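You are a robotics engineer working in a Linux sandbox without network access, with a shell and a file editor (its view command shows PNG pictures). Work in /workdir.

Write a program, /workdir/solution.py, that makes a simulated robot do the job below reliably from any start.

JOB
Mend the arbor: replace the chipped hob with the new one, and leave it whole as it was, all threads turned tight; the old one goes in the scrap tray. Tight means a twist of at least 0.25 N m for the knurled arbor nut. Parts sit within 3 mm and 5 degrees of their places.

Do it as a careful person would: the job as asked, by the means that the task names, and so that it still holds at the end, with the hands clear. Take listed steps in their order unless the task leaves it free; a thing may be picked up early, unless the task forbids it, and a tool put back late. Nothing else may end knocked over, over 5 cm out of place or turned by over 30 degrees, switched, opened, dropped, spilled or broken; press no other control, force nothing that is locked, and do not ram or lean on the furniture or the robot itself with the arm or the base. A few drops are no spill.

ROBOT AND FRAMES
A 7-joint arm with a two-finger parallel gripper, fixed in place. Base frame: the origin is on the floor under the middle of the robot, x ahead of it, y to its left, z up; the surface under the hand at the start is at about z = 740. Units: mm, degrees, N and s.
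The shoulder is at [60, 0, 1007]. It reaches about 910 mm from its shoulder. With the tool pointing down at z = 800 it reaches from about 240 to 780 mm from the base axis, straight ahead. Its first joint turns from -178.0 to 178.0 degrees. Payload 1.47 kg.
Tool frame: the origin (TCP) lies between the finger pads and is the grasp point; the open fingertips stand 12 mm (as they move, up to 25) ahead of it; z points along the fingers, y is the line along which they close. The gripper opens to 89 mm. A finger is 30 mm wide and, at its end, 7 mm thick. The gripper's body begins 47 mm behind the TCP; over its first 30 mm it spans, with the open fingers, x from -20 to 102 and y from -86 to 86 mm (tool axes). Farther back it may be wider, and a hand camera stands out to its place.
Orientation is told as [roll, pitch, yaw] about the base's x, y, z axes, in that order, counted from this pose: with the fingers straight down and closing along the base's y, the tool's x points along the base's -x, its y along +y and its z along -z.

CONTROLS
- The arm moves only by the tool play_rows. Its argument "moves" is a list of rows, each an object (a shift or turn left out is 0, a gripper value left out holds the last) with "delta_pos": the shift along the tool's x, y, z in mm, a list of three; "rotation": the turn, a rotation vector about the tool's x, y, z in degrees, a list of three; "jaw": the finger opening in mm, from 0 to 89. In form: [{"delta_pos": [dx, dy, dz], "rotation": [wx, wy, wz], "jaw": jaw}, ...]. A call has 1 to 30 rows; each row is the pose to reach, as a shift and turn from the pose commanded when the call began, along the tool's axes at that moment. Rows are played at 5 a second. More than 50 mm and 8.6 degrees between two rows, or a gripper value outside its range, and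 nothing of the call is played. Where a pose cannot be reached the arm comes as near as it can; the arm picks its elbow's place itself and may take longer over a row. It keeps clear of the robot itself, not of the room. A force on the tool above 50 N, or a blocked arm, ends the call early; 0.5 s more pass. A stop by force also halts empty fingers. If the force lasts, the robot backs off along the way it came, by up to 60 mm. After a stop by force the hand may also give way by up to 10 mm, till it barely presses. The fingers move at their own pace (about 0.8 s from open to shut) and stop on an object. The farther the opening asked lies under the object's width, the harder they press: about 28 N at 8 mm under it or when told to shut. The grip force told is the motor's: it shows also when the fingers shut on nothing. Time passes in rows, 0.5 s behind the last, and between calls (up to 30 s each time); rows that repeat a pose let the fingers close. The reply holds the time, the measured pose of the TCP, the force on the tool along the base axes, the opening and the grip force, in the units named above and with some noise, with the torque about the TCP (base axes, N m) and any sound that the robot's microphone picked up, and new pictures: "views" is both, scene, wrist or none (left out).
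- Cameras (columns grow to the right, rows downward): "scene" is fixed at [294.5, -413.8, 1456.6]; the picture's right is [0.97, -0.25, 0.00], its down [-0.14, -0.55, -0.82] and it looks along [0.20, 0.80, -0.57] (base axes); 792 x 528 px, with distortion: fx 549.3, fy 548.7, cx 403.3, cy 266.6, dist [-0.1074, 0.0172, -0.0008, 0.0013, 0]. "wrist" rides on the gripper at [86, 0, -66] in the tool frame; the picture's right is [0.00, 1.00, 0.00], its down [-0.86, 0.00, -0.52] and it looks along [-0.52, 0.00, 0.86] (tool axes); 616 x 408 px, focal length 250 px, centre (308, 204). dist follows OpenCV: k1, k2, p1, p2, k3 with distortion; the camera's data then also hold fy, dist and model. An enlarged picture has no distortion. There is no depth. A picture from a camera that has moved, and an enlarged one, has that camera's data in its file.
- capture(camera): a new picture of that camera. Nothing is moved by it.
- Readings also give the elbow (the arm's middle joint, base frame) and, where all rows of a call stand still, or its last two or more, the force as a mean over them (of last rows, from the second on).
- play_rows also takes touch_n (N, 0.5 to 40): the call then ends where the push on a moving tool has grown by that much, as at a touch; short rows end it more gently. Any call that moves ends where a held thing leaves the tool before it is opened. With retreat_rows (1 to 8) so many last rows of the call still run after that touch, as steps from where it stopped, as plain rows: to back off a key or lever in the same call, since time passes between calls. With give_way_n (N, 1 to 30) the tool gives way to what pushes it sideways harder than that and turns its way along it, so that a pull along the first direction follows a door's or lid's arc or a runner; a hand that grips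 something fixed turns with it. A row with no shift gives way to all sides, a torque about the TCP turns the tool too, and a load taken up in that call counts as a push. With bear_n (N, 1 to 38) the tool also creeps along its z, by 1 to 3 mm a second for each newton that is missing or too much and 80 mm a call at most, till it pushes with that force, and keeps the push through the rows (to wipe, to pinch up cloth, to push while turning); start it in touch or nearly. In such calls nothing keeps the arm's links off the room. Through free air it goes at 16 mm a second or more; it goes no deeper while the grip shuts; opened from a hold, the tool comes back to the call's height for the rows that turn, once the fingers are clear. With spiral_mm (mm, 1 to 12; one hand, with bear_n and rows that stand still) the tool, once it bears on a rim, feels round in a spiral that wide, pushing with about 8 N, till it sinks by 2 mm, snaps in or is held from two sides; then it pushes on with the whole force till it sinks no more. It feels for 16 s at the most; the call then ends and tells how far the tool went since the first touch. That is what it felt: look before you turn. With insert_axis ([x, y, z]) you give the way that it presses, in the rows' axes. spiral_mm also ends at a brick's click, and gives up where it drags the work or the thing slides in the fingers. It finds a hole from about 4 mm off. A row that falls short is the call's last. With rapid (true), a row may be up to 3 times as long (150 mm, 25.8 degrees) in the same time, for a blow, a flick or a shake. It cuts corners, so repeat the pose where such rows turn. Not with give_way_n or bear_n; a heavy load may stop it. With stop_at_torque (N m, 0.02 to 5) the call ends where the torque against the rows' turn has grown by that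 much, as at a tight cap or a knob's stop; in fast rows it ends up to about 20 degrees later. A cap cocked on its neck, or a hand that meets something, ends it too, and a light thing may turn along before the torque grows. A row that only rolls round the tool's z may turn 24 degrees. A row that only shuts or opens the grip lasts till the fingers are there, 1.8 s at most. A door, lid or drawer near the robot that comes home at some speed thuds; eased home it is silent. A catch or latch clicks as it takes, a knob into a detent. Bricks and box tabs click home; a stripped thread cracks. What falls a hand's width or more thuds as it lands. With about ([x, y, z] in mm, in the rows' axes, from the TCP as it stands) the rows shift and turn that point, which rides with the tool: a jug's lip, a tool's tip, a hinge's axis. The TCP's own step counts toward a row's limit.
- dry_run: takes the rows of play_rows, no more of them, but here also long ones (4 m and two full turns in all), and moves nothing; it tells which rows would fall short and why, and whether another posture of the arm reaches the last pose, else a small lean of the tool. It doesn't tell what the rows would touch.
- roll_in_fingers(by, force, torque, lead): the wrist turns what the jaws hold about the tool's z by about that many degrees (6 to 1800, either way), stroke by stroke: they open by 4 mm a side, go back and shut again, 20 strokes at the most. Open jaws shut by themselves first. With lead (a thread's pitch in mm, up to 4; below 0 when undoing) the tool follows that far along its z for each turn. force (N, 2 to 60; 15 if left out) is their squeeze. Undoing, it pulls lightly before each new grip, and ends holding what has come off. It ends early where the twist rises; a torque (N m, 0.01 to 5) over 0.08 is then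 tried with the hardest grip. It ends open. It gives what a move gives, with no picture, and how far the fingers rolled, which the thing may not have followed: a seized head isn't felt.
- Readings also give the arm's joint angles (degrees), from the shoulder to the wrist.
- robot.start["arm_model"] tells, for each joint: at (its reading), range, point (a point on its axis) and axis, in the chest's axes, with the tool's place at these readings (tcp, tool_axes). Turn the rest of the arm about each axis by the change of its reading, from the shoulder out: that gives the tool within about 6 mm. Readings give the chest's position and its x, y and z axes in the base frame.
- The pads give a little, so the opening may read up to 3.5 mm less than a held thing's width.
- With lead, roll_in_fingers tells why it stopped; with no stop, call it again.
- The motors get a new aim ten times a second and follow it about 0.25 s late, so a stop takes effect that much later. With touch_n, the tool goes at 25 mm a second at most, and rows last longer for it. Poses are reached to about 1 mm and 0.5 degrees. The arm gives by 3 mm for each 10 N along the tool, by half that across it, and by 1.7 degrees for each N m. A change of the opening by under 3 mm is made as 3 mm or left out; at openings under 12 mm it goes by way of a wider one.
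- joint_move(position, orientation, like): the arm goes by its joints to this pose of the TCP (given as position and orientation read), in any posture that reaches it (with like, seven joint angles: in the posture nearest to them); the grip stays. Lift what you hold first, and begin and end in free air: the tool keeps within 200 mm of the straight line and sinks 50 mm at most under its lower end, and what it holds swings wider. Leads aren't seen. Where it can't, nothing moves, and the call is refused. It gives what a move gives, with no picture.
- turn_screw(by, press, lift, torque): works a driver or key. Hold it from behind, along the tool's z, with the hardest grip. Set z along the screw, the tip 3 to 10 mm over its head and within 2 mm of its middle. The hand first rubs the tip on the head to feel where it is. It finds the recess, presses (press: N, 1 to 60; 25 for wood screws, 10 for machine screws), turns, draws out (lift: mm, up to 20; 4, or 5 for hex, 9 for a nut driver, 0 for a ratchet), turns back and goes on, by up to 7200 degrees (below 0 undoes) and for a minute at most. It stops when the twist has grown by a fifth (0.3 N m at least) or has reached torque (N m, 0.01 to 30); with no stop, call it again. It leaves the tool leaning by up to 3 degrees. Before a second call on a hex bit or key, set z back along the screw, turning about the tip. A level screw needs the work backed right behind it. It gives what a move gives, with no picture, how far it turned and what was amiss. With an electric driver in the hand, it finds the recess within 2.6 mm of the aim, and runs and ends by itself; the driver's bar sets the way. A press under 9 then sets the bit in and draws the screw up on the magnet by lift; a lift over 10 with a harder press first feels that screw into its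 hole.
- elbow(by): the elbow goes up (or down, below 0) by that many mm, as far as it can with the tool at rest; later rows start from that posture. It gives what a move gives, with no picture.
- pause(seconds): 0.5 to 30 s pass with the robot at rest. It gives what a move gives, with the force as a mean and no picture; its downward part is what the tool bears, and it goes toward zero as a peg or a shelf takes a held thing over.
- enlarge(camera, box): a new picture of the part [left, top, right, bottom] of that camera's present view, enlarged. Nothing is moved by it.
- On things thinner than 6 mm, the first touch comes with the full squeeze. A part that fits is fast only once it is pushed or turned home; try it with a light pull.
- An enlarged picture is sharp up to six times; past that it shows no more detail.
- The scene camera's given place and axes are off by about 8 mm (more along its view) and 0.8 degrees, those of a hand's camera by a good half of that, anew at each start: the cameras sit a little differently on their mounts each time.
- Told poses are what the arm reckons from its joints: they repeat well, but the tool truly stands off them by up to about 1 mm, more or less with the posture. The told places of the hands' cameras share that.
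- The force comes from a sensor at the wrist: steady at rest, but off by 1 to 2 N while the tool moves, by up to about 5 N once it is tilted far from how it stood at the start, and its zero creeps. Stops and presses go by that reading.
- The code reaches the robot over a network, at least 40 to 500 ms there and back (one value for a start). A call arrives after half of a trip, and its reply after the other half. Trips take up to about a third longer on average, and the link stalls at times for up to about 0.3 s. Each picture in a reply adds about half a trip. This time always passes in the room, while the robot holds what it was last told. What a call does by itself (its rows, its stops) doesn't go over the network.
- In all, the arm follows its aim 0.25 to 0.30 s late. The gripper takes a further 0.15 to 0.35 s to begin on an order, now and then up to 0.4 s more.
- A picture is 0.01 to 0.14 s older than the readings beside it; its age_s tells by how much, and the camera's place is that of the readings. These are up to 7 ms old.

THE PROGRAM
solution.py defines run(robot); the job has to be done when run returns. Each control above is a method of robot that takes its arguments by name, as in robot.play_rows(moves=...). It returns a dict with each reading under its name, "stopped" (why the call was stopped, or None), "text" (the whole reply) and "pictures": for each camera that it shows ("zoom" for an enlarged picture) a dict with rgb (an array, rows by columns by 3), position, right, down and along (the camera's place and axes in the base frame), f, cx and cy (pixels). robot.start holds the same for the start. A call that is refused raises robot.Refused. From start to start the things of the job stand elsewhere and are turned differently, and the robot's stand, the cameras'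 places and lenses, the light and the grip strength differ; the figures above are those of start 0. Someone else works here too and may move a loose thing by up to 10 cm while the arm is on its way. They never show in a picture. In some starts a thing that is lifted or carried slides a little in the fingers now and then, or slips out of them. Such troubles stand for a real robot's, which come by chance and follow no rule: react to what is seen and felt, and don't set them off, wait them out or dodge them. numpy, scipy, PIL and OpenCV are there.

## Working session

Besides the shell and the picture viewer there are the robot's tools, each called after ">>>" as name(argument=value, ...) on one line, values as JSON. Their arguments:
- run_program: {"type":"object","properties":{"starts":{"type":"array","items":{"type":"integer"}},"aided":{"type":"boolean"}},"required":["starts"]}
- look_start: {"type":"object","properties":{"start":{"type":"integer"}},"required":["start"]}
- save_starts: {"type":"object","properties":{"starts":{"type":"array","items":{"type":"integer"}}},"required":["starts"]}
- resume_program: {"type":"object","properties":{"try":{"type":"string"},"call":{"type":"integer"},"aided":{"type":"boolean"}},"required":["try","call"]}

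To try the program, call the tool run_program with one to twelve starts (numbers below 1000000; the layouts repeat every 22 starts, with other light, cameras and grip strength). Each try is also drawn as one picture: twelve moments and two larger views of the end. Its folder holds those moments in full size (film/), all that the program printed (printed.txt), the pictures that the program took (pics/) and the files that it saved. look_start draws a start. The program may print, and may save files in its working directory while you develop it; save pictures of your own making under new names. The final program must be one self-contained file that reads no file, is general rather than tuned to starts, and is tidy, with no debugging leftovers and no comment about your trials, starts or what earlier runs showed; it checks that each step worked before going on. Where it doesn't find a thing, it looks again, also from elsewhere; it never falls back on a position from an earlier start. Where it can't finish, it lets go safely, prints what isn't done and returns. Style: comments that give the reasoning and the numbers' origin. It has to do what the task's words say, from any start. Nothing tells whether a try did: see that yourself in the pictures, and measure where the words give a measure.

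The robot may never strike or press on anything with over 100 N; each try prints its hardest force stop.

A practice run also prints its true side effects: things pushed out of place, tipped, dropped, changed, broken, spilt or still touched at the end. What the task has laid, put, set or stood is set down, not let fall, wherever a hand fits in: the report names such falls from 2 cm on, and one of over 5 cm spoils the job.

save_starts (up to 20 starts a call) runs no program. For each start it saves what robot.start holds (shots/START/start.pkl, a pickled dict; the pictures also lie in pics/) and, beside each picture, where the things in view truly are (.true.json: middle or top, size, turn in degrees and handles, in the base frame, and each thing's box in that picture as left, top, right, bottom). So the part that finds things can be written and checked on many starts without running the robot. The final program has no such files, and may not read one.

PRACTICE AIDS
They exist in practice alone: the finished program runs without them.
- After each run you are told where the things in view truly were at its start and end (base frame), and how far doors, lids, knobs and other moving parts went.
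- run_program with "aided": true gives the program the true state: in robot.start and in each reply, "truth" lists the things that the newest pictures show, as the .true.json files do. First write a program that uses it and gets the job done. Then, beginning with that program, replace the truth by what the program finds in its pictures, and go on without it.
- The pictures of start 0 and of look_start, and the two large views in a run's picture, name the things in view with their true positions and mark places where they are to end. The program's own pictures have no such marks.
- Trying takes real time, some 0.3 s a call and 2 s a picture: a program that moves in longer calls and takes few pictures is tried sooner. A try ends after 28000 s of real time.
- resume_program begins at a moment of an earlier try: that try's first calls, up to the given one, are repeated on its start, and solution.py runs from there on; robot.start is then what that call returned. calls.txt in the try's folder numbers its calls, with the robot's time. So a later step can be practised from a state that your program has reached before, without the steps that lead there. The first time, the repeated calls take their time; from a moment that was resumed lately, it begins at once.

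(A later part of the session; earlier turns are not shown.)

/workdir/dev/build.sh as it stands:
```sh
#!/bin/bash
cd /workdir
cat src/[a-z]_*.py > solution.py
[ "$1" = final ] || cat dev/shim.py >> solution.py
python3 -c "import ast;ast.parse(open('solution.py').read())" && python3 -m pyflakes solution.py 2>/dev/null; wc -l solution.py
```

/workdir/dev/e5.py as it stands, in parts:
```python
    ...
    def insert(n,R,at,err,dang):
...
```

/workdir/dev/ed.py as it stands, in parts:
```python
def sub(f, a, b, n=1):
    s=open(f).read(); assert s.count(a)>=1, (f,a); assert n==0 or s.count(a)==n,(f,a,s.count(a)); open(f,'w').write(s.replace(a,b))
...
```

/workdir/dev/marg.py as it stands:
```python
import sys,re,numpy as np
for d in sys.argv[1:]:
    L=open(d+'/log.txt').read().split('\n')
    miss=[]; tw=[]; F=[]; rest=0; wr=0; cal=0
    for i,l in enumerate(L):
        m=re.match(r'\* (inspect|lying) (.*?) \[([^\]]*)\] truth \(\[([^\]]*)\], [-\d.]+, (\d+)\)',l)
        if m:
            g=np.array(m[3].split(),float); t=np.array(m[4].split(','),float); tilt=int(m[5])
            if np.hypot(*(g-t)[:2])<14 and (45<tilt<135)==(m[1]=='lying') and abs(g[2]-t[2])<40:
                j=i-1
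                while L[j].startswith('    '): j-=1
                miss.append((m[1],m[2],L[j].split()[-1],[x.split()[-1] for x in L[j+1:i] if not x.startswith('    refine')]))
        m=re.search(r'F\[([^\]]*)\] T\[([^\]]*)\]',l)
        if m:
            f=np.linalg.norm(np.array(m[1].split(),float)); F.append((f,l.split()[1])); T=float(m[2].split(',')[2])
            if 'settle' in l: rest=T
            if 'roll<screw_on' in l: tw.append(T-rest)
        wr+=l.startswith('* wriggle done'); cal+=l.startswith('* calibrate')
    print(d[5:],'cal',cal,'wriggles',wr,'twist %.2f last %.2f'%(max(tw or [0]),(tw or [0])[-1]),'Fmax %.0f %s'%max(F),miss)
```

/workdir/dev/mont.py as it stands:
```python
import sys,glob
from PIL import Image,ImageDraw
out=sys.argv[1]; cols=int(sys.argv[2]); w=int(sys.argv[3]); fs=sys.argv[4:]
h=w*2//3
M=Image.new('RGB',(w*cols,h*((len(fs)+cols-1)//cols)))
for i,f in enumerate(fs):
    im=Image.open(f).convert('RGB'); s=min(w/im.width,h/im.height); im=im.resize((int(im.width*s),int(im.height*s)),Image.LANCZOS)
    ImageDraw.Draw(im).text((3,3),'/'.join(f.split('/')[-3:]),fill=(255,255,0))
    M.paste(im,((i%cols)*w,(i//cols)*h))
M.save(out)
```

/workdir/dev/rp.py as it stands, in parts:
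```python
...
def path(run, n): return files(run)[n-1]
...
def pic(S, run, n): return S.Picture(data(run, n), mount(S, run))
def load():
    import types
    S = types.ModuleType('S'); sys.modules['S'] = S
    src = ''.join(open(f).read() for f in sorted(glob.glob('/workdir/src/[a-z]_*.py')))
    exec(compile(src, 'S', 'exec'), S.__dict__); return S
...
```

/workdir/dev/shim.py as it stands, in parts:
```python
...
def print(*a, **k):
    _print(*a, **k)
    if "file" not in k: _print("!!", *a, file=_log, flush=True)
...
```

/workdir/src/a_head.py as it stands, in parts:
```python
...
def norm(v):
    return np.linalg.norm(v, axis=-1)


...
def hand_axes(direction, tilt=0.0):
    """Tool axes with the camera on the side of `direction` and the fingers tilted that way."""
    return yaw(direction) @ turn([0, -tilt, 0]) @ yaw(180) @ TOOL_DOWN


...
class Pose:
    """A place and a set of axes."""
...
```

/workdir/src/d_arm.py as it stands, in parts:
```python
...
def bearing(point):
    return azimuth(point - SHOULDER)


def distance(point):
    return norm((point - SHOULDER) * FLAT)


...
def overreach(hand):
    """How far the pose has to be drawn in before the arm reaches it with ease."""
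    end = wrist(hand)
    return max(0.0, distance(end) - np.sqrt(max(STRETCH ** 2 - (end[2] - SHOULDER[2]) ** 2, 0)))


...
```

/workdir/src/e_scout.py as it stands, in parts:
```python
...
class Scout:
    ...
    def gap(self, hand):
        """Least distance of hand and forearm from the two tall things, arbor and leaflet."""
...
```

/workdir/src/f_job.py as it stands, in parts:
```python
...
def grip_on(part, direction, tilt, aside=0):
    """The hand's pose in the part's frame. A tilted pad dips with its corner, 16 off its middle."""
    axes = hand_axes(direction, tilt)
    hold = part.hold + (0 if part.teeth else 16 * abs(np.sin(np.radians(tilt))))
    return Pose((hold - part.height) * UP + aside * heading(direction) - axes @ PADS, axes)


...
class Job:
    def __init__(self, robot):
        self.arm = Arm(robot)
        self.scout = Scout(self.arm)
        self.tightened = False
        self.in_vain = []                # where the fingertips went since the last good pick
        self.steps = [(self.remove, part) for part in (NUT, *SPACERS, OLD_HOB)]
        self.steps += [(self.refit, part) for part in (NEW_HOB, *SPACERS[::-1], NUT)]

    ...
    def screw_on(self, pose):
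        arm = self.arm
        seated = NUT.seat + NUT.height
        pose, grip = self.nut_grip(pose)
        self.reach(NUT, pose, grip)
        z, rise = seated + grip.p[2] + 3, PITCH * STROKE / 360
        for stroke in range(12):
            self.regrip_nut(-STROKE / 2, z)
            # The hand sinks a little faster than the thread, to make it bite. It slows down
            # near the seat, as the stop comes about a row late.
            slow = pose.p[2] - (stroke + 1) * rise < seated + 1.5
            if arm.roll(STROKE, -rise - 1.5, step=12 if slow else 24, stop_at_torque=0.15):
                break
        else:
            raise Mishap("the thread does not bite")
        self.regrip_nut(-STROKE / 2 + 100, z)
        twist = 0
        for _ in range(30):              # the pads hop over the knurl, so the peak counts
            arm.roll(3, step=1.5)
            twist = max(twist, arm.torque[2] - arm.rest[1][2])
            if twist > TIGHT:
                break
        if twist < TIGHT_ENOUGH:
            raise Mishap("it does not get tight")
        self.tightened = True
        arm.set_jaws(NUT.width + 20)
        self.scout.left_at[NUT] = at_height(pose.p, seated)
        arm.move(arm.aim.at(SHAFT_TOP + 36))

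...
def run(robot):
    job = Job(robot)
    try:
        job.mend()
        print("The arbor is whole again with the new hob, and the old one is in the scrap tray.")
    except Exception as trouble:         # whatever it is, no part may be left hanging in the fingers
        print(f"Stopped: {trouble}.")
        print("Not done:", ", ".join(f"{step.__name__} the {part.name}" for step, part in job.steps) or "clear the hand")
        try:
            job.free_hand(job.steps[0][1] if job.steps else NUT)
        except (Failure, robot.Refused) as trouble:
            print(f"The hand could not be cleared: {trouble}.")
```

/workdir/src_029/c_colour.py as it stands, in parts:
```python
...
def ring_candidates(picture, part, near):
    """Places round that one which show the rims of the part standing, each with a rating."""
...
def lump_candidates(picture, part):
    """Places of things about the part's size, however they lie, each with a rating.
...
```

>>> run_program(starts=[134,135,141,142,143,144,145,146,147,148,149,150])

```text
start 134: the program ran to its end; ended at 928 s after 593 calls; force stops 0; side effects: none; picture: runs/030_start134/film.png
truly, at the start (base frame, mm): milling arbor middle [378.0, -574.0, 838.0], turned -140.0 degrees; short spacing ring middle [379.0, -575.0, 812.0], turned 130.0 degrees; hob middle [308.0, -418.0, 760.0], turned -166.0 degrees; long spacing ring middle [379.0, -575.0, 869.0], turned 130.0 degrees; running bush middle [379.0, -575.0, 895.0], turned 130.0 degrees; medium spacing ring middle [379.0, -575.0, 918.0], turned 130.0 degrees; knurled arbor nut middle [378.0, -574.0, 936.0], turned -140.0 degrees; chipped hob middle [378.0, -574.0, 838.0], turned 130.0 degrees; scrap tray top [241.0, -726.0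, 744.0], turned -150.0 degrees
truly, at the end (base frame, mm): milling arbor middle [378.0, -574.0, 838.0], turned -140.0 degrees; short spacing ring middle [379.0, -575.0, 812.0], turned 129.0 degrees; hob middle [378.0, -574.0, 838.0], turned 130.0 degrees; long spacing ring middle [379.0, -575.0, 869.0], turned 129.0 degrees; running bush middle [379.0, -574.0, 895.0], turned 130.0 degrees; medium spacing ring middle [379.0, -575.0, 918.0], turned 130.0 degrees; knurled arbor nut middle [378.0, -574.0, 936.0], turned 156.0 degrees; chipped hob middle [245.0, -724.0, 764.0], turned 102.0 degrees; scrap tray top [241.0, -726.0, 744.0], turned -150.0 degrees; urethane spring middle [144.0, -550.0, 770.0], turned -143.0 degrees; arbor parts board middle [534.0, -310.0, 746.0], turned -140.0 degrees
long ring: it slipped out of the fingers; looking again
bush: it slipped out of the fingers; looking again
bush: it slipped out of the fingers; looking again
The arbor is whole again with the new hob, and the old one is in the scrap tray.

start 135: the program ran to its end; ended at 1073 s after 684 calls; force stops 0; side effects: none; picture: runs/030_start135/film.png
truly, at the start (base frame, mm): milling arbor middle [479.0, 273.0, 838.0], turned -57.0 degrees; short spacing ring middle [479.0, 273.0, 812.0], turned -147.0 degrees; hob middle [700.0, 327.0, 760.0], turned -171.0 degrees; long spacing ring middle [479.0, 273.0, 869.0], turned -147.0 degrees; running bush middle [479.0, 273.0, 895.0], turned -147.0 degrees; medium spacing ring middle [479.0, 273.0, 918.0], turned -147.0 degrees; knurled arbor nut middle [479.0, 273.0, 936.0], turned -57.0 degrees; chipped hob middle [479.0, 273.0, 838.0], turned -147.0 degrees; scrap tray top [631.0, 14.0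, 744.0], turned -55.0 degrees
truly, at the end (base frame, mm): milling arbor middle [479.0, 273.0, 838.0], turned -57.0 degrees; short spacing ring middle [479.0, 273.0, 812.0], turned -147.0 degrees; hob middle [700.0, 327.0, 760.0], turned -171.0 degrees; long spacing ring middle [479.0, 273.0, 869.0], turned -147.0 degrees; running bush middle [479.0, 273.0, 895.0], turned -147.0 degrees; knurled arbor nut middle [657.0, 169.0, 750.0], turned -90.0 degrees; chipped hob middle [479.0, 273.0, 838.0], turned -147.0 degrees; scrap tray top [631.0, 14.0, 744.0], turned -55.0 degrees; urethane spring middle [490.0, 124.0, 770.0], turned -106.0 degrees
nut: it slipped out of the fingers; looking again
medium ring: it slipped out of the fingers; looking again
Stopped: the medium ring was not found.
Not done: remove the medium ring, remove the bush, remove the long ring, remove the chipped hob, refit the new hob, refit the long ring, refit the bush, refit the medium ring, refit the nut

start 141: the program ran to its end; ended at 762 s after 487 calls; force stops 0; side effects: none; picture: runs/030_start141/film.png
truly, at the start (base frame, mm): milling arbor middle [355.0, 372.0, 838.0], turned -77.0 degrees; short spacing ring middle [355.0, 372.0, 812.0], turned -167.0 degrees; hob middle [379.0, 645.0, 772.0], turned 86.0 degrees; long spacing ring middle [355.0, 372.0, 869.0], turned -167.0 degrees; running bush middle [355.0, 372.0, 895.0], turned -167.0 degrees; medium spacing ring middle [355.0, 372.0, 918.0], turned -167.0 degrees; knurled arbor nut middle [355.0, 372.0, 936.0], turned -77.0 degrees; chipped hob middle [355.0, 372.0, 838.0], turned -167.0 degrees; scrap tray top [624.0, 318.0, 744.0], turned -46.0 degrees
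truly, at the end (base frame, mm): milling arbor middle [355.0, 372.0, 838.0], turned -77.0 degrees; short spacing ring middle [355.0, 372.0, 812.0], turned -167.0 degrees; hob middle [355.0, 372.0, 838.0], turned -167.0 degrees; long spacing ring middle [355.0, 371.0, 869.0], turned -167.0 degrees; running bush middle [355.0, 372.0, 895.0], turned -168.0 degrees; medium spacing ring middle [355.0, 372.0, 918.0], turned -167.0 degrees; knurled arbor nut middle [355.0, 372.0, 936.0], turned -132.0 degrees; chipped hob middle [611.0, 312.0, 764.0], turned 175.0 degrees; scrap tray top [624.0, 318.0, 744.0], turned -46.0 degrees; urethane spring middle [460.0, 277.0, 770.0], turned -63.0 degrees; arbor parts board middle [322.0, 685.0, 746.0], turned -49.0 degrees
The arbor is whole again with the new hob, and the old one is in the scrap tray.

start 142: the program ran to its end; ended at 670 s after 460 calls; force stops 0; side effects: none; picture: runs/030_start142/film.png
truly, at the start (base frame, mm): milling arbor middle [609.0, 66.0, 838.0], turned -95.0 degrees; short spacing ring middle [609.0, 66.0, 812.0], turned 175.0 degrees; hob middle [654.0, 380.0, 772.0], turned 118.0 degrees; long spacing ring middle [609.0, 66.0, 869.0], turned 175.0 degrees; running bush middle [609.0, 66.0, 895.0], turned 175.0 degrees; medium spacing ring middle [609.0, 66.0, 918.0], turned 175.0 degrees; knurled arbor nut middle [609.0, 66.0, 936.0], turned -95.0 degrees; chipped hob middle [609.0, 66.0, 838.0], turned 175.0 degrees; scrap tray top [702.0, -142.0, 744.0], turned -83.0 degrees; urethane spring middle [516.0, -84.0, 770.0], turned -108.0 degrees
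truly, at the end (base frame, mm): milling arbor middle [609.0, 66.0, 838.0], turned -95.0 degrees; short spacing ring middle [609.0, 66.0, 812.0], turned 175.0 degrees; hob middle [609.0, 66.0, 838.0], turned 176.0 degrees; long spacing ring middle [609.0, 66.0, 869.0], turned 176.0 degrees; running bush middle [609.0, 66.0, 895.0], turned 176.0 degrees; medium spacing ring middle [609.0, 66.0, 918.0], turned 177.0 degrees; knurled arbor nut middle [609.0, 66.0, 936.0], turned -143.0 degrees; chipped hob middle [699.0, -138.0, 764.0], turned 168.0 degrees; scrap tray top [702.0, -142.0, 744.0], turned -83.0 degrees; urethane spring middle [516.0, -84.0, 770.0], turned -108.0 degrees; scrap tray middle [702.0, -142.0, 755.0], turned -83.0 degrees; arbor parts board middle [708.0, 325.0, 746.0], turned -95.0 degrees
The arbor is whole again with the new hob, and the old one is in the scrap tray.

start 143: the program ran to its end; ended at 741 s after 456 calls; force stops 0; side effects: none; picture: runs/030_start143/film.png
truly, at the start (base frame, mm): milling arbor middle [523.0, 416.0, 838.0], turned -15.0 degrees; short spacing ring middle [523.0, 416.0, 812.0], turned -105.0 degrees; hob middle [319.0, 551.0, 772.0], turned 171.0 degrees; long spacing ring middle [523.0, 416.0, 869.0], turned -105.0 degrees; running bush middle [523.0, 416.0, 895.0], turned -105.0 degrees; medium spacing ring middle [523.0, 416.0, 918.0], turned -105.0 degrees; knurled arbor nut middle [523.0, 416.0, 936.0], turned -15.0 degrees; chipped hob middle [523.0, 416.0, 838.0], turned -105.0 degrees; scrap tray top [704.0, 289.0, 744.0], turned -48.0 degrees
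truly, at the end (base frame, mm): milling arbor middle [523.0, 416.0, 838.0], turned -15.0 degrees; short spacing ring middle [523.0, 416.0, 812.0], turned -105.0 degrees; hob middle [523.0, 416.0, 838.0], turned -106.0 degrees; long spacing ring middle [523.0, 416.0, 869.0], turned -106.0 degrees; running bush middle [523.0, 416.0, 895.0], turned -106.0 degrees; medium spacing ring middle [523.0, 416.0, 918.0], turned -106.0 degrees; knurled arbor nut middle [523.0, 416.0, 936.0], turned -75.0 degrees; chipped hob middle [699.0, 293.0, 764.0], turned -120.0 degrees; scrap tray top [704.0, 289.0, 744.0], turned -48.0 degrees; urethane spring middle [516.0, 212.0, 770.0], turned -62.0 degrees; arbor parts board middle [369.0, 616.0, 746.0], turned -45.0 degrees
The arbor is whole again with the new hob, and the old one is in the scrap tray.

start 144: the program ran to its end; ended at 723 s after 469 calls; force stops 0; side effects: none; picture: runs/030_start144/film.png
truly, at the start (base frame, mm): milling arbor middle [541.0, 239.0, 838.0], turned -105.0 degrees; short spacing ring middle [541.0, 238.0, 812.0], turned 165.0 degrees; hob middle [580.0, 504.0, 772.0], turned -145.0 degrees; long spacing ring middle [541.0, 239.0, 869.0], turned 165.0 degrees; running bush middle [541.0, 239.0, 895.0], turned 165.0 degrees; medium spacing ring middle [541.0, 239.0, 918.0], turned 165.0 degrees; knurled arbor nut middle [541.0, 239.0, 936.0], turned -105.0 degrees; chipped hob middle [541.0, 239.0, 838.0], turned 165.0 degrees; scrap tray top [572.0, 2.0, 744.0], turned -97.0 degrees
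truly, at the end (base frame, mm): milling arbor middle [541.0, 239.0, 838.0], turned -105.0 degrees; short spacing ring middle [541.0, 239.0, 812.0], turned 165.0 degrees; hob middle [541.0, 239.0, 838.0], turned 164.0 degrees; long spacing ring middle [541.0, 239.0, 869.0], turned 164.0 degrees; running bush middle [541.0, 239.0, 895.0], turned 166.0 degrees; medium spacing ring middle [541.0, 239.0, 918.0], turned 164.0 degrees; knurled arbor nut middle [541.0, 239.0, 936.0], turned -160.0 degrees; chipped hob middle [571.0, 10.0, 764.0], turned 143.0 degrees; scrap tray top [572.0, 2.0, 744.0], turned -97.0 degrees; urethane spring middle [434.0, 103.0, 770.0], turned -105.0 degrees; scrap tray middle [572.0, 2.0, 755.0], turned -97.0 degrees; arbor parts board middle [623.0, 462.0, 746.0], turned -92.0 degrees
The arbor is whole again with the new hob, and the old one is in the scrap tray.

start 145: the program ran to its end; ended at 810 s after 574 calls; force stops 0; side effects: none; picture: runs/030_start145/film.png
truly, at the start (base frame, mm): milling arbor middle [534.0, 43.0, 838.0], turned -85.0 degrees; short spacing ring middle [535.0, 43.0, 812.0], turned -175.0 degrees; hob middle [482.0, 206.0, 772.0], turned 76.0 degrees; long spacing ring middle [535.0, 43.0, 869.0], turned -175.0 degrees; running bush middle [535.0, 43.0, 895.0], turned -175.0 degrees; medium spacing ring middle [535.0, 43.0, 918.0], turned -175.0 degrees; knurled arbor nut middle [534.0, 43.0, 936.0], turned -85.0 degrees; chipped hob middle [534.0, 43.0, 838.0], turned -175.0 degrees; scrap tray top [616.0, -140.0, 744.0], turned -73.0 degrees
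truly, at the end (base frame, mm): milling arbor middle [534.0, 43.0, 838.0], turned -85.0 degrees; short spacing ring middle [535.0, 43.0, 812.0], turned -175.0 degrees; hob middle [535.0, 43.0, 838.0], turned -175.0 degrees; long spacing ring middle [535.0, 43.0, 869.0], turned -175.0 degrees; running bush middle [534.0, 43.0, 895.0], turned -174.0 degrees; medium spacing ring middle [535.0, 43.0, 918.0], turned -175.0 degrees; knurled arbor nut middle [534.0, 43.0, 936.0], turned -146.0 degrees; chipped hob middle [616.0, -136.0, 764.0], turned 168.0 degrees; scrap tray top [616.0, -140.0, 744.0], turned -73.0 degrees; urethane spring middle [449.0, -119.0, 770.0], turned -97.0 degrees; arbor parts board middle [582.0, 299.0, 746.0], turned -91.0 degrees; scrap tray middle [616.0, -140.0, 755.0], turned -73.0 degrees; arbor leaflet middle [880.0, 52.0, 873.0], turned -82.0 degrees
new hob: it slipped out of the fingers; looking again
bush: it slipped out of the fingers; looking again
The arbor is whole again with the new hob, and the old one is in the scrap tray.

start 146: the program ran to its end; ended at 743 s after 462 calls; force stops 0; side effects: none; picture: runs/030_start146/film.png
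truly, at the start (base frame, mm): milling arbor middle [460.0, 448.0, 838.0], turned -109.0 degrees; short spacing ring middle [460.0, 448.0, 812.0], turned 161.0 degrees; hob middle [304.0, 589.0, 772.0], turned -75.0 degrees; long spacing ring middle [460.0, 448.0, 869.0], turned 161.0 degrees; running bush middle [460.0, 448.0, 895.0], turned 161.0 degrees; medium spacing ring middle [460.0, 448.0, 918.0], turned 161.0 degrees; knurled arbor nut middle [460.0, 448.0, 936.0], turned -109.0 degrees; chipped hob middle [460.0, 448.0, 838.0], turned 161.0 degrees; scrap tray top [730.0, 358.0, 744.0], turned -52.0 degrees
truly, at the end (base frame, mm): milling arbor middle [460.0, 448.0, 838.0], turned -109.0 degrees; short spacing ring middle [460.0, 448.0, 812.0], turned 161.0 degrees; hob middle [460.0, 448.0, 838.0], turned 161.0 degrees; long spacing ring middle [460.0, 448.0, 869.0], turned 161.0 degrees; running bush middle [460.0, 448.0, 895.0], turned 161.0 degrees; medium spacing ring middle [460.0, 448.0, 918.0], turned 160.0 degrees; knurled arbor nut middle [460.0, 448.0, 936.0], turned -167.0 degrees; chipped hob middle [720.0, 361.0, 764.0], turned 137.0 degrees; scrap tray top [731.0, 358.0, 744.0], turned -52.0 degrees; urethane spring middle [540.0, 308.0, 770.0], turned -59.0 degrees
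The arbor is whole again with the new hob, and the old one is in the scrap tray.

start 147: the program ran to its end; ended at 921 s after 544 calls; force stops 0; side effects: none; picture: runs/030_start147/film.png
truly, at the start (base frame, mm): milling arbor middle [401.0, -378.0, 838.0], turned -178.0 degrees; short spacing ring middle [401.0, -378.0, 812.0], turned 92.0 degrees; hob middle [524.0, -221.0, 767.0], turned 44.0 degrees; long spacing ring middle [401.0, -378.0, 869.0], turned 92.0 degrees; running bush middle [401.0, -378.0, 895.0], turned 92.0 degrees; medium spacing ring middle [401.0, -378.0, 918.0], turned 92.0 degrees; knurled arbor nut middle [401.0, -378.0, 936.0], turned -178.0 degrees; chipped hob middle [401.0, -378.0, 838.0], turned 92.0 degrees; scrap tray top [342.0, -655.0, 744.0], turned -123.0 degrees; urethane spring middle [297.0, -488.0, 770.0], turned -143.0 degrees
truly, at the end (base frame, mm): milling arbor middle [401.0, -378.0, 838.0], turned -178.0 degrees; short spacing ring middle [401.0, -378.0, 812.0], turned 93.0 degrees; hob middle [401.0, -378.0, 838.0], turned 92.0 degrees; long spacing ring middle [401.0, -378.0, 869.0], turned 93.0 degrees; running bush middle [401.0, -378.0, 895.0], turned 92.0 degrees; medium spacing ring middle [401.0, -378.0, 918.0], turned 92.0 degrees; knurled arbor nut middle [401.0, -378.0, 936.0], turned 132.0 degrees; chipped hob middle [347.0, -651.0, 764.0], turned 78.0 degrees; scrap tray top [342.0, -655.0, 744.0], turned -123.0 degrees; urethane spring middle [297.0, -488.0, 770.0], turned -143.0 degrees; arbor parts board middle [686.0, -277.0, 746.0], turned -135.0 degrees
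medium ring: the fingers missed it; looking again
The arbor is whole again with the new hob, and the old one is in the scrap tray.

start 148: the program ran to its end; ended at 646 s after 439 calls; force stops 0; side effects: none; picture: runs/030_start148/film.png
truly, at the start (base frame, mm): milling arbor middle [639.0, 284.0, 838.0], turned -31.0 degrees; short spacing ring middle [639.0, 285.0, 812.0], turned -121.0 degrees; hob middle [410.0, 363.0, 772.0], turned -108.0 degrees; long spacing ring middle [639.0, 285.0, 869.0], turned -121.0 degrees; running bush middle [639.0, 285.0, 895.0], turned -121.0 degrees; medium spacing ring middle [639.0, 285.0, 918.0], turned -121.0 degrees; knurled arbor nut middle [639.0, 284.0, 936.0], turned -31.0 degrees; chipped hob middle [639.0, 284.0, 838.0], turned -121.0 degrees; scrap tray top [761.0, 76.0, 744.0], turned -87.0 degrees
truly, at the end (base frame, mm): milling arbor middle [639.0, 284.0, 838.0], turned -31.0 degrees; short spacing ring middle [639.0, 285.0, 812.0], turned -120.0 degrees; hob middle [638.0, 285.0, 838.0], turned -120.0 degrees; long spacing ring middle [639.0, 285.0, 869.0], turned -120.0 degrees; running bush middle [639.0, 285.0, 895.0], turned -121.0 degrees; medium spacing ring middle [639.0, 285.0, 918.0], turned -122.0 degrees; knurled arbor nut middle [639.0, 284.0, 936.0], turned -95.0 degrees; chipped hob middle [760.0, 81.0, 764.0], turned -138.0 degrees; scrap tray top [761.0, 76.0, 744.0], turned -87.0 degrees; urethane spring middle [583.0, 70.0, 770.0], turned -64.0 degrees; arbor parts board middle [459.0, 471.0, 746.0], turned -42.0 degrees
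The arbor is whole again with the new hob, and the old one is in the scrap tray.

start 149: the program ran to its end; ended at 666 s after 472 calls; force stops 0; side effects: none; picture: runs/030_start149/film.png
truly, at the start (base frame, mm): milling arbor middle [567.0, 423.0, 838.0], turned -71.0 degrees; short spacing ring middle [567.0, 423.0, 812.0], turned -161.0 degrees; hob middle [319.0, 492.0, 763.0], turned 70.0 degrees; long spacing ring middle [567.0, 423.0, 869.0], turned -161.0 degrees; running bush middle [567.0, 423.0, 895.0], turned -161.0 degrees; medium spacing ring middle [567.0, 423.0, 918.0], turned -161.0 degrees; knurled arbor nut middle [567.0, 423.0, 936.0], turned -71.0 degrees; chipped hob middle [567.0, 423.0, 838.0], turned -161.0 degrees; scrap tray top [748.0, 269.0, 744.0], turned -39.0 degrees; urethane spring middle [541.0, 241.0, 770.0], turned -64.0 degrees
truly, at the end (base frame, mm): milling arbor middle [567.0, 423.0, 838.0], turned -71.0 degrees; short spacing ring middle [568.0, 423.0, 812.0], turned -161.0 degrees; hob middle [567.0, 423.0, 838.0], turned -161.0 degrees; long spacing ring middle [568.0, 423.0, 869.0], turned -161.0 degrees; running bush middle [568.0, 423.0, 895.0], turned -161.0 degrees; medium spacing ring middle [567.0, 423.0, 918.0], turned -160.0 degrees; knurled arbor nut middle [567.0, 423.0, 936.0], turned -139.0 degrees; chipped hob middle [745.0, 274.0, 764.0], turned 168.0 degrees; scrap tray top [748.0, 269.0, 744.0], turned -39.0 degrees; urethane spring middle [541.0, 241.0, 770.0], turned -64.0 degrees
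The arbor is whole again with the new hob, and the old one is in the scrap tray.

start 150: the program ran to its end; ended at 738 s after 545 calls; force stops 0; side effects: none; picture: runs/030_start150/film.png
truly, at the start (base frame, mm): milling arbor middle [569.0, 208.0, 838.0], turned -73.0 degrees; short spacing ring middle [569.0, 208.0, 812.0], turned -163.0 degrees; hob middle [622.0, 393.0, 772.0], turned -72.0 degrees; long spacing ring middle [569.0, 208.0, 869.0], turned -163.0 degrees; running bush middle [569.0, 208.0, 895.0], turned -163.0 degrees; medium spacing ring middle [569.0, 208.0, 918.0], turned -163.0 degrees; knurled arbor nut middle [569.0, 208.0, 936.0], turned -73.0 degrees; chipped hob middle [569.0, 208.0, 838.0], turned -163.0 degrees; scrap tray top [568.0, 0.0, 744.0], turned -82.0 degrees; urethane spring middle [414.0, 63.0, 770.0], turned -104.0 degrees
truly, at the end (base frame, mm): milling arbor middle [569.0, 208.0, 838.0], turned -73.0 degrees; short spacing ring middle [569.0, 208.0, 812.0], turned -164.0 degrees; hob middle [569.0, 208.0, 838.0], turned -164.0 degrees; long spacing ring middle [570.0, 208.0, 869.0], turned -163.0 degrees; running bush middle [569.0, 208.0, 895.0], turned -163.0 degrees; medium spacing ring middle [569.0, 208.0, 918.0], turned -162.0 degrees; knurled arbor nut middle [569.0, 208.0, 936.0], turned -129.0 degrees; chipped hob middle [570.0, 7.0, 764.0], turned 180.0 degrees; scrap tray top [568.0, 0.0, 744.0], turned -82.0 degrees; urethane spring middle [414.0, 63.0, 770.0], turned -104.0 degrees; scrap tray middle [568.0, 0.0, 755.0], turned -82.0 degrees; arbor parts board middle [577.0, 474.0, 746.0], turned -79.0 degrees
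long ring: it slipped out of the fingers; looking again
long ring: it slipped out of the fingers; looking again
The arbor is whole again with the new hob, and the old one is in the scrap tray.
```

```bash
cd /workdir; f=runs/030_start135/log.txt; n=$(grep -n "medium ring: it slipped" $f | head -1 | cut -d: -f1); sed -n "$((n-6)),$((n))p" $f | cut -c1-200; tail -n +$n $f | grep -E "^(\*|!!|==)" | cut -c1-70 | head -44; ls runs/030_start135/film | tr '\n' ' '; tail -n +$n $f | grep -B1 "capture" | grep -A1 " 109[0-9]\.\| 1100\." | grep capture | tr '\n' ' '
```

```text
    refine [478.5 272.6 960.2] lean0.1 yaw-147.7 0.67
    find_notch [478.5 272.6 960.2] lean0.1 yaw-147.7 0.56
* load medium ring shift [0.3 0.  0.1] turn [0. 0. 0.] truth None
  .210 fly<travel<set_down  p[478.6 272.8 992.1] F[ 0.5 -0.1 -0.3] T[0.0, 0.08, 0.0] 35.5 j[40, 5, -7, 106, 0, 68, -3] t363 
  .211 fly<travel<set_down  p[455.2 424.2 991.3] F[ 0.3 -0.1  0.2] T[0.01, 0.04, 0.0] 26.4 j[47, 21, 0, 85, 0, 73, -1] t365 @ 6: the held thing left the tool
!! heard thud
!! medium ring: it slipped out of the fingers; looking again
!! medium ring: it slipped out of the fingers; looking again
== free_hand medium ring call 211
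== remove medium ring call 214
* spot medium ring [404. 540. 740.]
* inspect medium ring [455.2 424.2 756. ] truth None
* inspect medium ring [711.7 323.7 762. ] truth None
* inspect medium ring [498.7  95.7 762. ] truth None
* inspect medium ring [500.2 296.7 762. ] truth None
* inspect medium ring [446.2  32.7 762. ] truth None
* inspect medium ring [484. 368. 762.] truth None
* lying medium ring [484. 368. 762.] truth None None
* inspect medium ring [704. 328. 762.] truth None
* lying medium ring [704. 328. 762.] truth None None
* arbor [478.1 272.9 936. ] -146.3 []
* inspect medium ring [478.1 272.9 930. ] truth None
* on_arbor medium ring truth None
* inspect medium ring [425.2  83.7 762. ] truth None
* inspect medium ring [693.7 346.2 762. ] truth None
* inspect medium ring [504. 468. 762.] truth None
* lying medium ring [504. 468. 762.] truth None None
* inspect medium ring [484. 128. 762.] truth None
* lying medium ring [484. 128. 762.] truth None None
* inspect medium ring [474.7 112.2 762. ] truth None
* inspect medium ring [488.2 134.7 762. ] truth None
* inspect medium ring [392. 312. 762.] truth None
* lying medium ring [392. 312. 762.] truth None None
* inspect medium ring [660. 164. 762.] truth None
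* lying medium ring [660. 164. 762.] truth None None
* inspect medium ring [518.2  73.2 762. ] truth None
* inspect medium ring [372.7 124.2 762. ] truth None
* inspect medium ring [564. 240. 762.] truth None
* lying medium ring [564. 240. 762.] truth None None
* inspect medium ring [392.2  88.2 762. ] truth None
* inspect medium ring [660.7 164.7 762. ] truth None
* inspect medium ring [472. 180. 762.] truth None
* lying medium ring [472. 180. 762.] truth None None
* inspect medium ring [290.2 202.2 762. ] truth None
* inspect medium ring [644.2 187.2 762. ] truth None
!! Stopped: the medium ring was not found.
!! Not done: remove the medium ring, remove the bush, remove the long 
== free_hand medium ring call 681
== end calls 684 pics 232 cpu 186
00_0s.png 01_36s.png 02_78s.png 03_117s.png 04_165s.png 05_248s.png 06_383s.png 07_531s.png 08_692s.png 09_810s.png 10_947s.png 11_1073s.png   .226 capture pic55   .246 capture pic64   .357 capture pic106   .442 capture pic141   .536 capture pic176   .604 capture pic199   .656 capture pic222 
```

View /workdir/runs/030_start135/film.png

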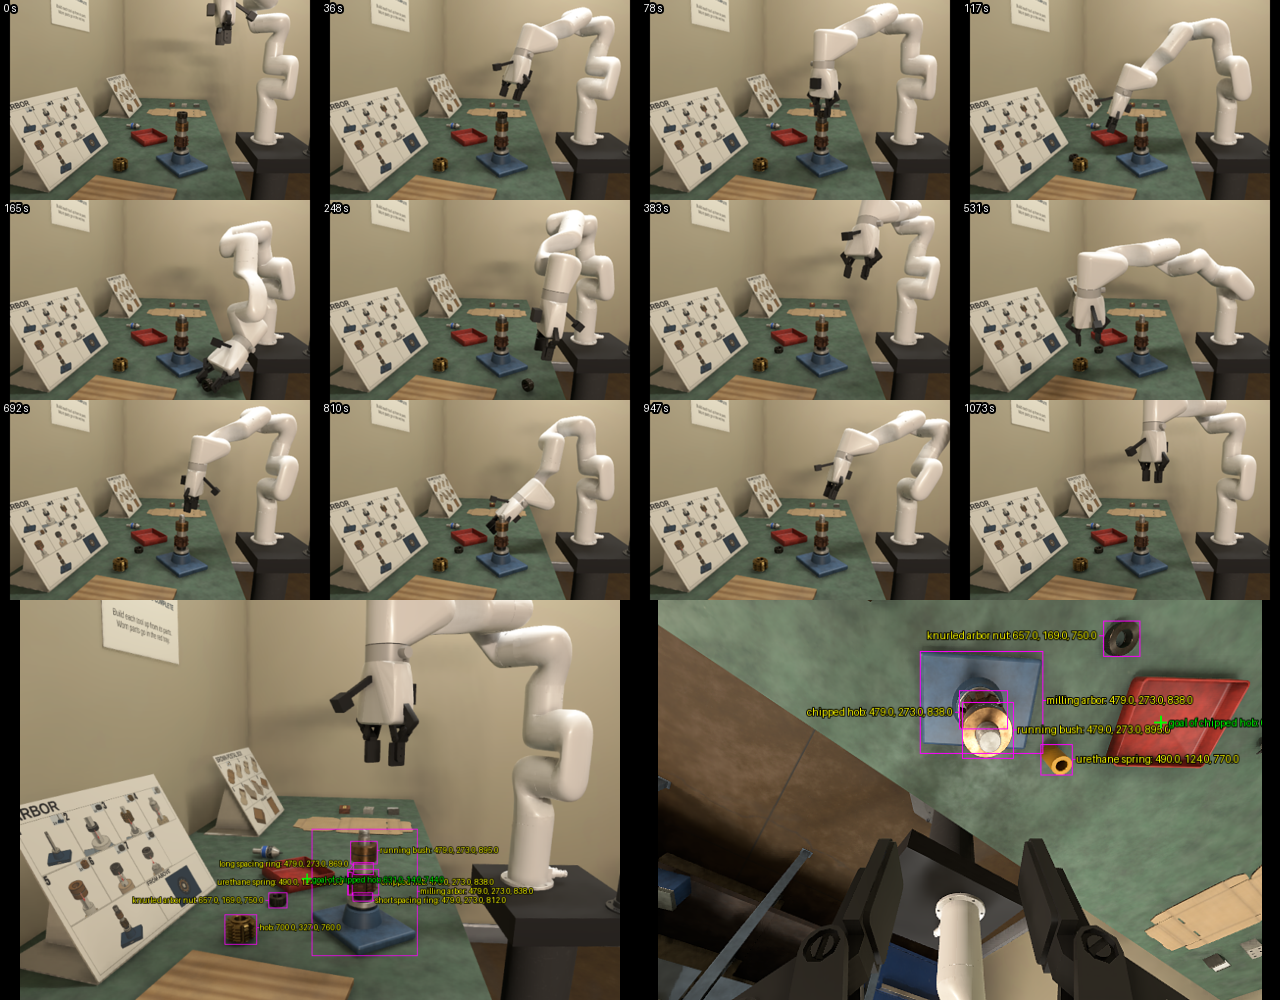

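```bash
cd /workdir; python3 dev/mont.py /tmp/m.png 3 560 $(python3 dev/rp.py 030_start135:52 030_start135:55 030_start135:64 030_start135:141 030_start135:176 030_start135:222)
```

```text
(no output)
```

View /tmp/m.png

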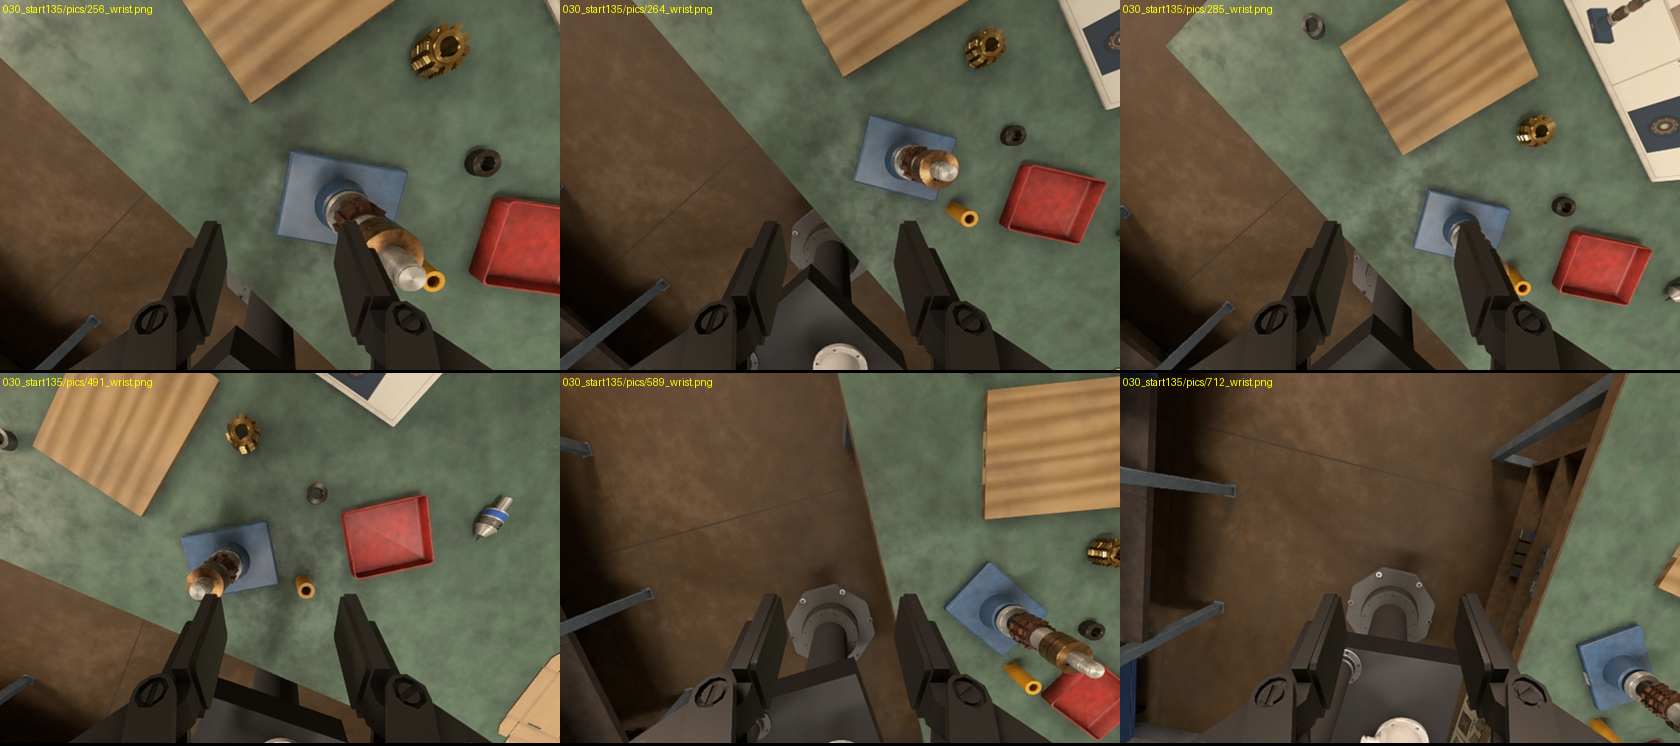

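```bash
cd /workdir; python3 - <<'E'
import sys,re,json; sys.path.insert(0,'dev')
import rp, numpy as np
from PIL import Image
S=rp.load(); np.set_printoptions(precision=2,suppress=True)
run='030_start135'
p=rp.pic(S,run,64); ray=p.camera.axes@np.r_[(np.array([213,28])-p.centre)/p.focal,1]; q=p.camera.p+ray*(756-p.camera.p[2])/ray[2]; near=np.array([455.2,424.2,756]); print(q,S.distance(q),S.norm(q-near),S.bearing(q),S.bearing(near))
for k in (64,141):
    p=rp.pic(S,run,k)
    print(k,[(a,round(float(b),2)) for a,b in S.ring_candidates(p,S.MEDIUM_RING,near) if S.norm(a-q)<50],[(a,round(float(b),3)) for a,b in S.lump_candidates(p,S.MEDIUM_RING) if S.norm(a-q)<50])
for d in (760,780,800,820,840,860,880):
    print(d,[round(S.overreach(S.Pose([60+d,0,756])@S.grip_on(S.MEDIUM_RING,0,t))) for t in (0,8,16,24,32,40,48)], round(S.overreach(S.Pose(np.array([60+d,0,935])-S.hand_axes(0,20)@[86,0,-66],S.hand_axes(0,20)))))
E
python3 dev/falls.py runs/02[0789]* runs/030* 2>&1 | tail -30; cat dev/falls.py
```

```text
[534.39 721.18 756.  ] 863.2205177092833 307.35819353681666 56.663135767361936 47.02695188683207
64 [(array([533.2, 722.7, 759. ]), 0.19)] [(array([524. , 716. , 752.8]), 0.214)]
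141 [] [(array([524. , 720. , 752.8]), 0.333)]
760 [46, 12, 0, 0, 0, 0, 0] 0
780 [66, 32, 0, 0, 0, 0, 0] 0
800 [86, 52, 20, 0, 0, 0, 0] 0
820 [106, 72, 40, 11, 0, 0, 0] 0
840 [126, 92, 60, 31, 7, 0, 0] 0
860 [146, 112, 80, 51, 27, 8, 0] 9
880 [166, 132, 100, 71, 47, 28, 16] 29
027_start2086 medium ring fly<travel<look_from z990 -> inspect z756 dist 58 lean 0.0 tilt 0
027_start2094 long ring fly<lift<pick z850 -> lying z758 dist 33 lean 90.4 tilt 90
027_start2094 long ring fly<travel<look_from z869 -> inspect z762 dist 150 lean 0.0 tilt 180
027_start2094 nut fly<travel<look_from z993 -> inspect z760 dist 2 lean 0.0 tilt 0
027_start2102 medium ring fly<travel<look_from z990 -> inspect z756 dist 63 lean 0.0 tilt 0
027_start2102 medium ring fly<lift<pick z850 -> inspect z757 dist 6 lean 0.0 tilt 0
028_start119 nut fly<travel<set_down z992 -> None
028_start121 nut fly<lift<pick z850 -> None
028_start123 long ring fly<travel<look_from z992 -> None
028_start125 medium ring feel<slide<take_off z970 -> None
028_start125 nut fly<lift<pick z851 -> None
028_start125 nut fly<lift<pick z850 -> None
028_start125 nut fly<travel<look_from z868 -> None
029_start113 medium ring feel<set_down<remove z781 -> None
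029_start130 bush fly<travel<set_down z817 -> None
029_start130 chipped hob feel<slide<take_off z889 -> None
029_start134 long ring fly<travel<look_from z991 -> None
029_start134 long ring fly<travel<look_from z990 -> None
029_start135 nut fly<travel<set_down z811 -> None
029_start136 nut fly<travel<set_down z990 -> None
029_start136 bush feel<slide<take_off z958 -> None
030_start134 long ring fly<lift<pick z851 -> None
030_start134 bush fly<lift<pick z851 -> None
030_start134 bush fly<lift<pick z850 -> None
030_start135 nut fly<travel<set_down z992 -> None
030_start135 medium ring fly<travel<set_down z991 -> None
030_start145 new hob fly<travel<look_from z992 -> None
030_start145 bush fly<travel<look_from z993 -> None
030_start150 long ring fly<travel<set_down z842 -> None
030_start150 long ring fly<lift<pick z850 -> None
import sys,re,numpy as np
for d in sys.argv[1:]:
    L=open(d+'/log.txt').read().split('\n')
    for i,l in enumerate(L):
        m=re.match(r'!! (.*): it slipped',l)
        if not m: continue
        c=next(x for x in L[i::-1] if x.startswith('  .')); p=np.array([float(v) for v in re.search(r'p\[([^\]]*)\]',c)[1].split()])
        f=next((x for x in L[i:] if re.match(r'\* (inspect|lying|on_arbor) '+m[1]+r'.* lean',x)),None)
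        if f: q=np.array([float(v) for v in re.search(r' p\[([^\]]*)\]',f)[1].split()]); f=f"{f.split()[1]} z{q[2]:.0f} dist {np.linalg.norm((q-p)[:2]):.0f} lean {re.search(r'lean (\S+)',f)[1]} tilt {re.search(r'tilt (\S+)',f)[1]}"
        print(d[5:],m[1],c.split()[1][:28],f'z{p[2]:.0f}','->',f)
```

```bash
cd /workdir; grep -c "straighten<look_from" runs/030*/log.txt | tr '\n' ' '; python3 dev/marg.py runs/030*/ | cut -c1-90; grep -l Traceback runs/030*/log.txt; sed -i 's/(distance(CELLS) > 270) \& (distance(CELLS) < 800)/(distance(CELLS) > 270) \& (distance(CELLS) < 830)/' src/e_scout.py; grep -n "< 830" src/e_scout.py; dev/build.sh final; grep -n -i -E "open\(|truth|start [0-9]|earlier|trial|debug|TODO|import " solution.py; awk 'length>125' solution.py | wc -l; sed -n '/def viewpoint/,/def overviews/p;/def inspect(/,/def weighed/p' solution.py
```

```text
runs/030_start134/log.txt:0 runs/030_start135/log.txt:0 runs/030_start141/log.txt:0 runs/030_start142/log.txt:0 runs/030_start143/log.txt:0 runs/030_start144/log.txt:0 runs/030_start145/log.txt:0 runs/030_start146/log.txt:0 runs/030_start147/log.txt:0 runs/030_start148/log.txt:0 runs/030_start149/log.txt:0 runs/030_start150/log.txt:0 030_start134/ cal 1 wriggles 0 twist 0.47 last 0.47 Fmax 7 move<unscrew<take_off []
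030_start135/ cal 1 wriggles 0 twist 0.00 last 0.00 Fmax 6 move<unscrew<take_off []
030_start141/ cal 1 wriggles 0 twist 0.50 last 0.50 Fmax 7 move<unscrew<take_off []
030_start142/ cal 1 wriggles 0 twist 0.47 last 0.47 Fmax 7 move<unscrew<take_off []
030_start143/ cal 1 wriggles 0 twist 0.47 last 0.47 Fmax 8 move<unscrew<take_off []
030_start144/ cal 1 wriggles 0 twist 0.44 last 0.44 Fmax 7 move<unscrew<take_off []
030_start145/ cal 1 wriggles 4 twist 0.48 last 0.48 Fmax 8 move<unscrew<take_off []
030_start146/ cal 1 wriggles 0 twist 0.49 last 0.49 Fmax 8 move<unscrew<take_off []
030_start147/ cal 1 wriggles 1 twist 0.48 last 0.48 Fmax 8 move<unscrew<take_off []
030_start148/ cal 1 wriggles 0 twist 0.52 last 0.52 Fmax 9 move<unscrew<take_off []
030_start149/ cal 1 wriggles 0 twist 0.46 last 0.46 Fmax 8 move<unscrew<take_off []
030_start150/ cal 1 wriggles 4 twist 0.46 last 0.46 Fmax 13 move<wriggle<slide []
147:        self.range = bench & (distance(CELLS) > 270) & (distance(CELLS) < 830) & (self.off_leaflet > 15)
1687 solution.py
11:from contextlib import suppress
12:from dataclasses import dataclass, field, replace
14:import cv2
15:import numpy as np
16:from scipy.optimize import least_squares
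17:from scipy.spatial.transform import Rotation
1496:            trials, push = shifts + turns + rocks, 4
1498:            trials, push = turns + shifts[:4] + rocks, 4
1500:            trials, push = rocks + turns[:2], 7
1502:        for shift, vector in [(still, still)] + trials:
5
    def viewpoint(self, eye, spin=0.0, tilt=LOOK_TILT):
        """The hand's pose with the camera at that point, or farther out if the arm can't fold so tight."""
        outward, axes = heading(bearing(eye)), hand_axes(bearing(eye) + spin, tilt)
        hand = Pose(eye + max(0, 350 - distance(eye)) * outward - axes @ self.arm.lens.p, axes)
        while norm(wrist(hand) - SHOULDER) < FOLD:
            hand = hand.shifted(5 * outward)
        return hand

    def look_from(self, eye, spin=0.0, tilt=LOOK_TILT):
        """Take the camera to that point, or as far over it as tall things make necessary."""
        hand = self.viewpoint(eye, spin, tilt)
        while self.gap(hand) < 20:
            hand = hand.shifted(10 * UP)
        try:
            self.travel(hand)
        except FellShort:
            self.arm.straighten()
            with suppress(FellShort):    # a picture from where the arm gets to is still of use
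                self.travel(hand)

    def overviews(self, near):
    def inspect(self, part, guess, spread):
        """Pose of a part that stands with its top near the guess; None if it isn't there."""
        over, across = at_height(guess, max(guess[2] + 145, TABLE + 195)), heading(bearing(guess) + 90)
        # Beside a tall thing the two views give way sideways: from higher up, depth shows badly.
        pairs = [over + np.outer([shift - 40, shift + 40], across) for shift in (0, 20, -20, 40, -40)]
        pictures, self.surroundings = [], []
        for eye in max(pairs, key=lambda pair: min(self.gap(self.viewpoint(eye)) >= 20 for eye in pair)):
            self.look_from(eye)
            pictures.append(self.arm.zoom(guess, part.width / 2 + spread))
            self.surroundings.append(self.arm.capture())
        pose, share, end = fit_either_end(pictures, part, UPRIGHT, guess, spread)
        if share < 0.7:
            leaning = fit_either_end(pictures, part, LEANING, guess, spread)
            if leaning[1] > share + 0.05:                   # more than its freedom alone gains it
                pose, share, end = leaning
        # The bore is half of the rims and alike in all parts. A hob in dull light shows little
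        # more than that, so there the keyway and the teeth have to decide.
        if share < (0.43 if part.keyed else 0.53):
            return None
        if pose.lean < 4:                # within what two close views can tell
            pose = Pose(pose.p)
        return self.identify(end, pose, pictures)

    def identify(self, part, pose, pictures):
        """The pose with its keyway and its right end up; None if it is another part.

        The bores are all alike, and the hobs' hubs are as wide as the rings."""
        pose, score = find_notch(pictures, KEYWAY, pose)
        if (score > 0.3) != part.keyed:
            return None
        # Teeth fit better than their mirror image by 0.3 or more, and rims fit both alike.
        handed = fitness(pictures, TEETH, pose, 0.8) - fitness(pictures, TEETH * [1, -1, 1], pose, 0.8)
        if (abs(handed) > 0.14) != bool(part.teeth):
            return None
        if not shows_rim(pictures, part, pose):
            return None
        sunk = max(TABLE - part.foot(pose)[2], 0)
        if sunk > (3.5 if part is LONG_RING else 6):        # the medium ring is like it, but 6 shorter
            return None
        pose = pose.shifted(sunk * UP)
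        if part.teeth and is_gold(self.surroundings, pose) != (part is NEW_HOB):
            return None
        return part.end_for_end(pose) if part is COLLAR or (part is NEW_HOB and handed < 0) else pose

    def inspect_lying(self, part, guess, again=True):
        """Pose of a part that lies on its side near the guess; None if it isn't there.

        The end that faces away from the robot is taken for the top."""
        middle = at_height(guess, TABLE + part.width / 2 + 5)
        sides, pictures, fits = bearing(middle) + np.arange(-180, 180, 45), [], []
        for side in sides:
            eye = at_height(middle + 145 * heading(side), TABLE + 190)
            if side == sides[0]:         # the last joint can't spin that far: look ahead, not back
                self.look_from(eye + 15 * UP, tilt=48)
            else:
                self.look_from(eye, side - bearing(eye), tilt=-8)
            pictures.append(self.arm.zoom(middle, part.width / 2 + 22))
        for i, side in enumerate(sides - 22.5):
            pair, face = [pictures[i - 1], pictures[i]], middle + part.height / 2 * heading(side)
            fits.append((*fit_either_end(pair, part, [yaw(side) @ axes for axes in LYING], face, 18), pair))
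        pose, share, end, pair = max(fits, key=lambda fit: fit[1])
        if again and 0.38 < share < 0.54 and norm((part.middle(pose) - middle) * FLAT) > 12:
            return self.inspect_lying(part, part.middle(pose), again=False)     # it was half out of the pictures
        # Keyway and teeth show badly at this slant, so more is asked of the rims.
        if share < 0.54 or not shows_rim(pair, end, pose):
            return None
        if part is not BUSH and is_gold(self.surroundings, pose) != (part is NEW_HOB):
            return None
        return pose if pose.axes[:, 2] @ heading(bearing(middle)) > 0 else part.end_for_end(pose)

    def weighed(self, part, picture, candidates):
```

```bash
cd /workdir; sed -i 's/\btrials\b/nudges/g' src/f_job.py; cd dev; python3 - <<'E'
from ed import *
sub(E,'key=lambda pair: min(self.gap(','key=lambda pair: all(self.gap(')
sub(F,'        self.tightened = False\n','        self.tightened = 0.0             # the twist that the nut has taken, N m\n')
sub(F,'        self.tightened = True\n','        self.tightened = twist\n')
sub(F,'''        print("The arbor is whole again with the new hob, and the old one is in the scrap tray.")
''','''        print(f"The new hob is on, the nut is tightened to {job.tightened:.2f} N m, and the old hob is in the scrap tray.")
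''')
E
cd ..; dev/build.sh final; awk 'length>125 {print FILENAME": "FNR": "$0}' src/*.py
```

```text
1687 solution.py
src/d_arm.py: 108:         angle = np.hypot(abs(b[0] + b[5] - a[0] - a[5]), norm(change[3:5])) + change[0] * max(norm(a[3:5]), norm(b[3:5])) / 57
src/e_scout.py: 157:         for spin, tilt, aside, height in ((0, 20, 0, 150), (70, 20, 0, 125), (-70, 20, 0, 125), (0, 0, 70, 110), (0, 45, 0, 150)):
src/e_scout.py: 196:             lacks = [185 - away, 150 - passing, 170 - self.off_leaflet, 55 - map_values(self.off_hazards, route[2:]).min(0) / 2]
src/e_scout.py: 377:         return [entry for entry in self.weighed(part, picture, lump_candidates(picture, part)) if norm(entry[1] - rough) < 55]
src/f_job.py: 87:                 scout.left_at[part] = arm.pose.p if scout.on_shaft(arm.pose.p) else at_height(arm.pose.p, TABLE + part.height)
```

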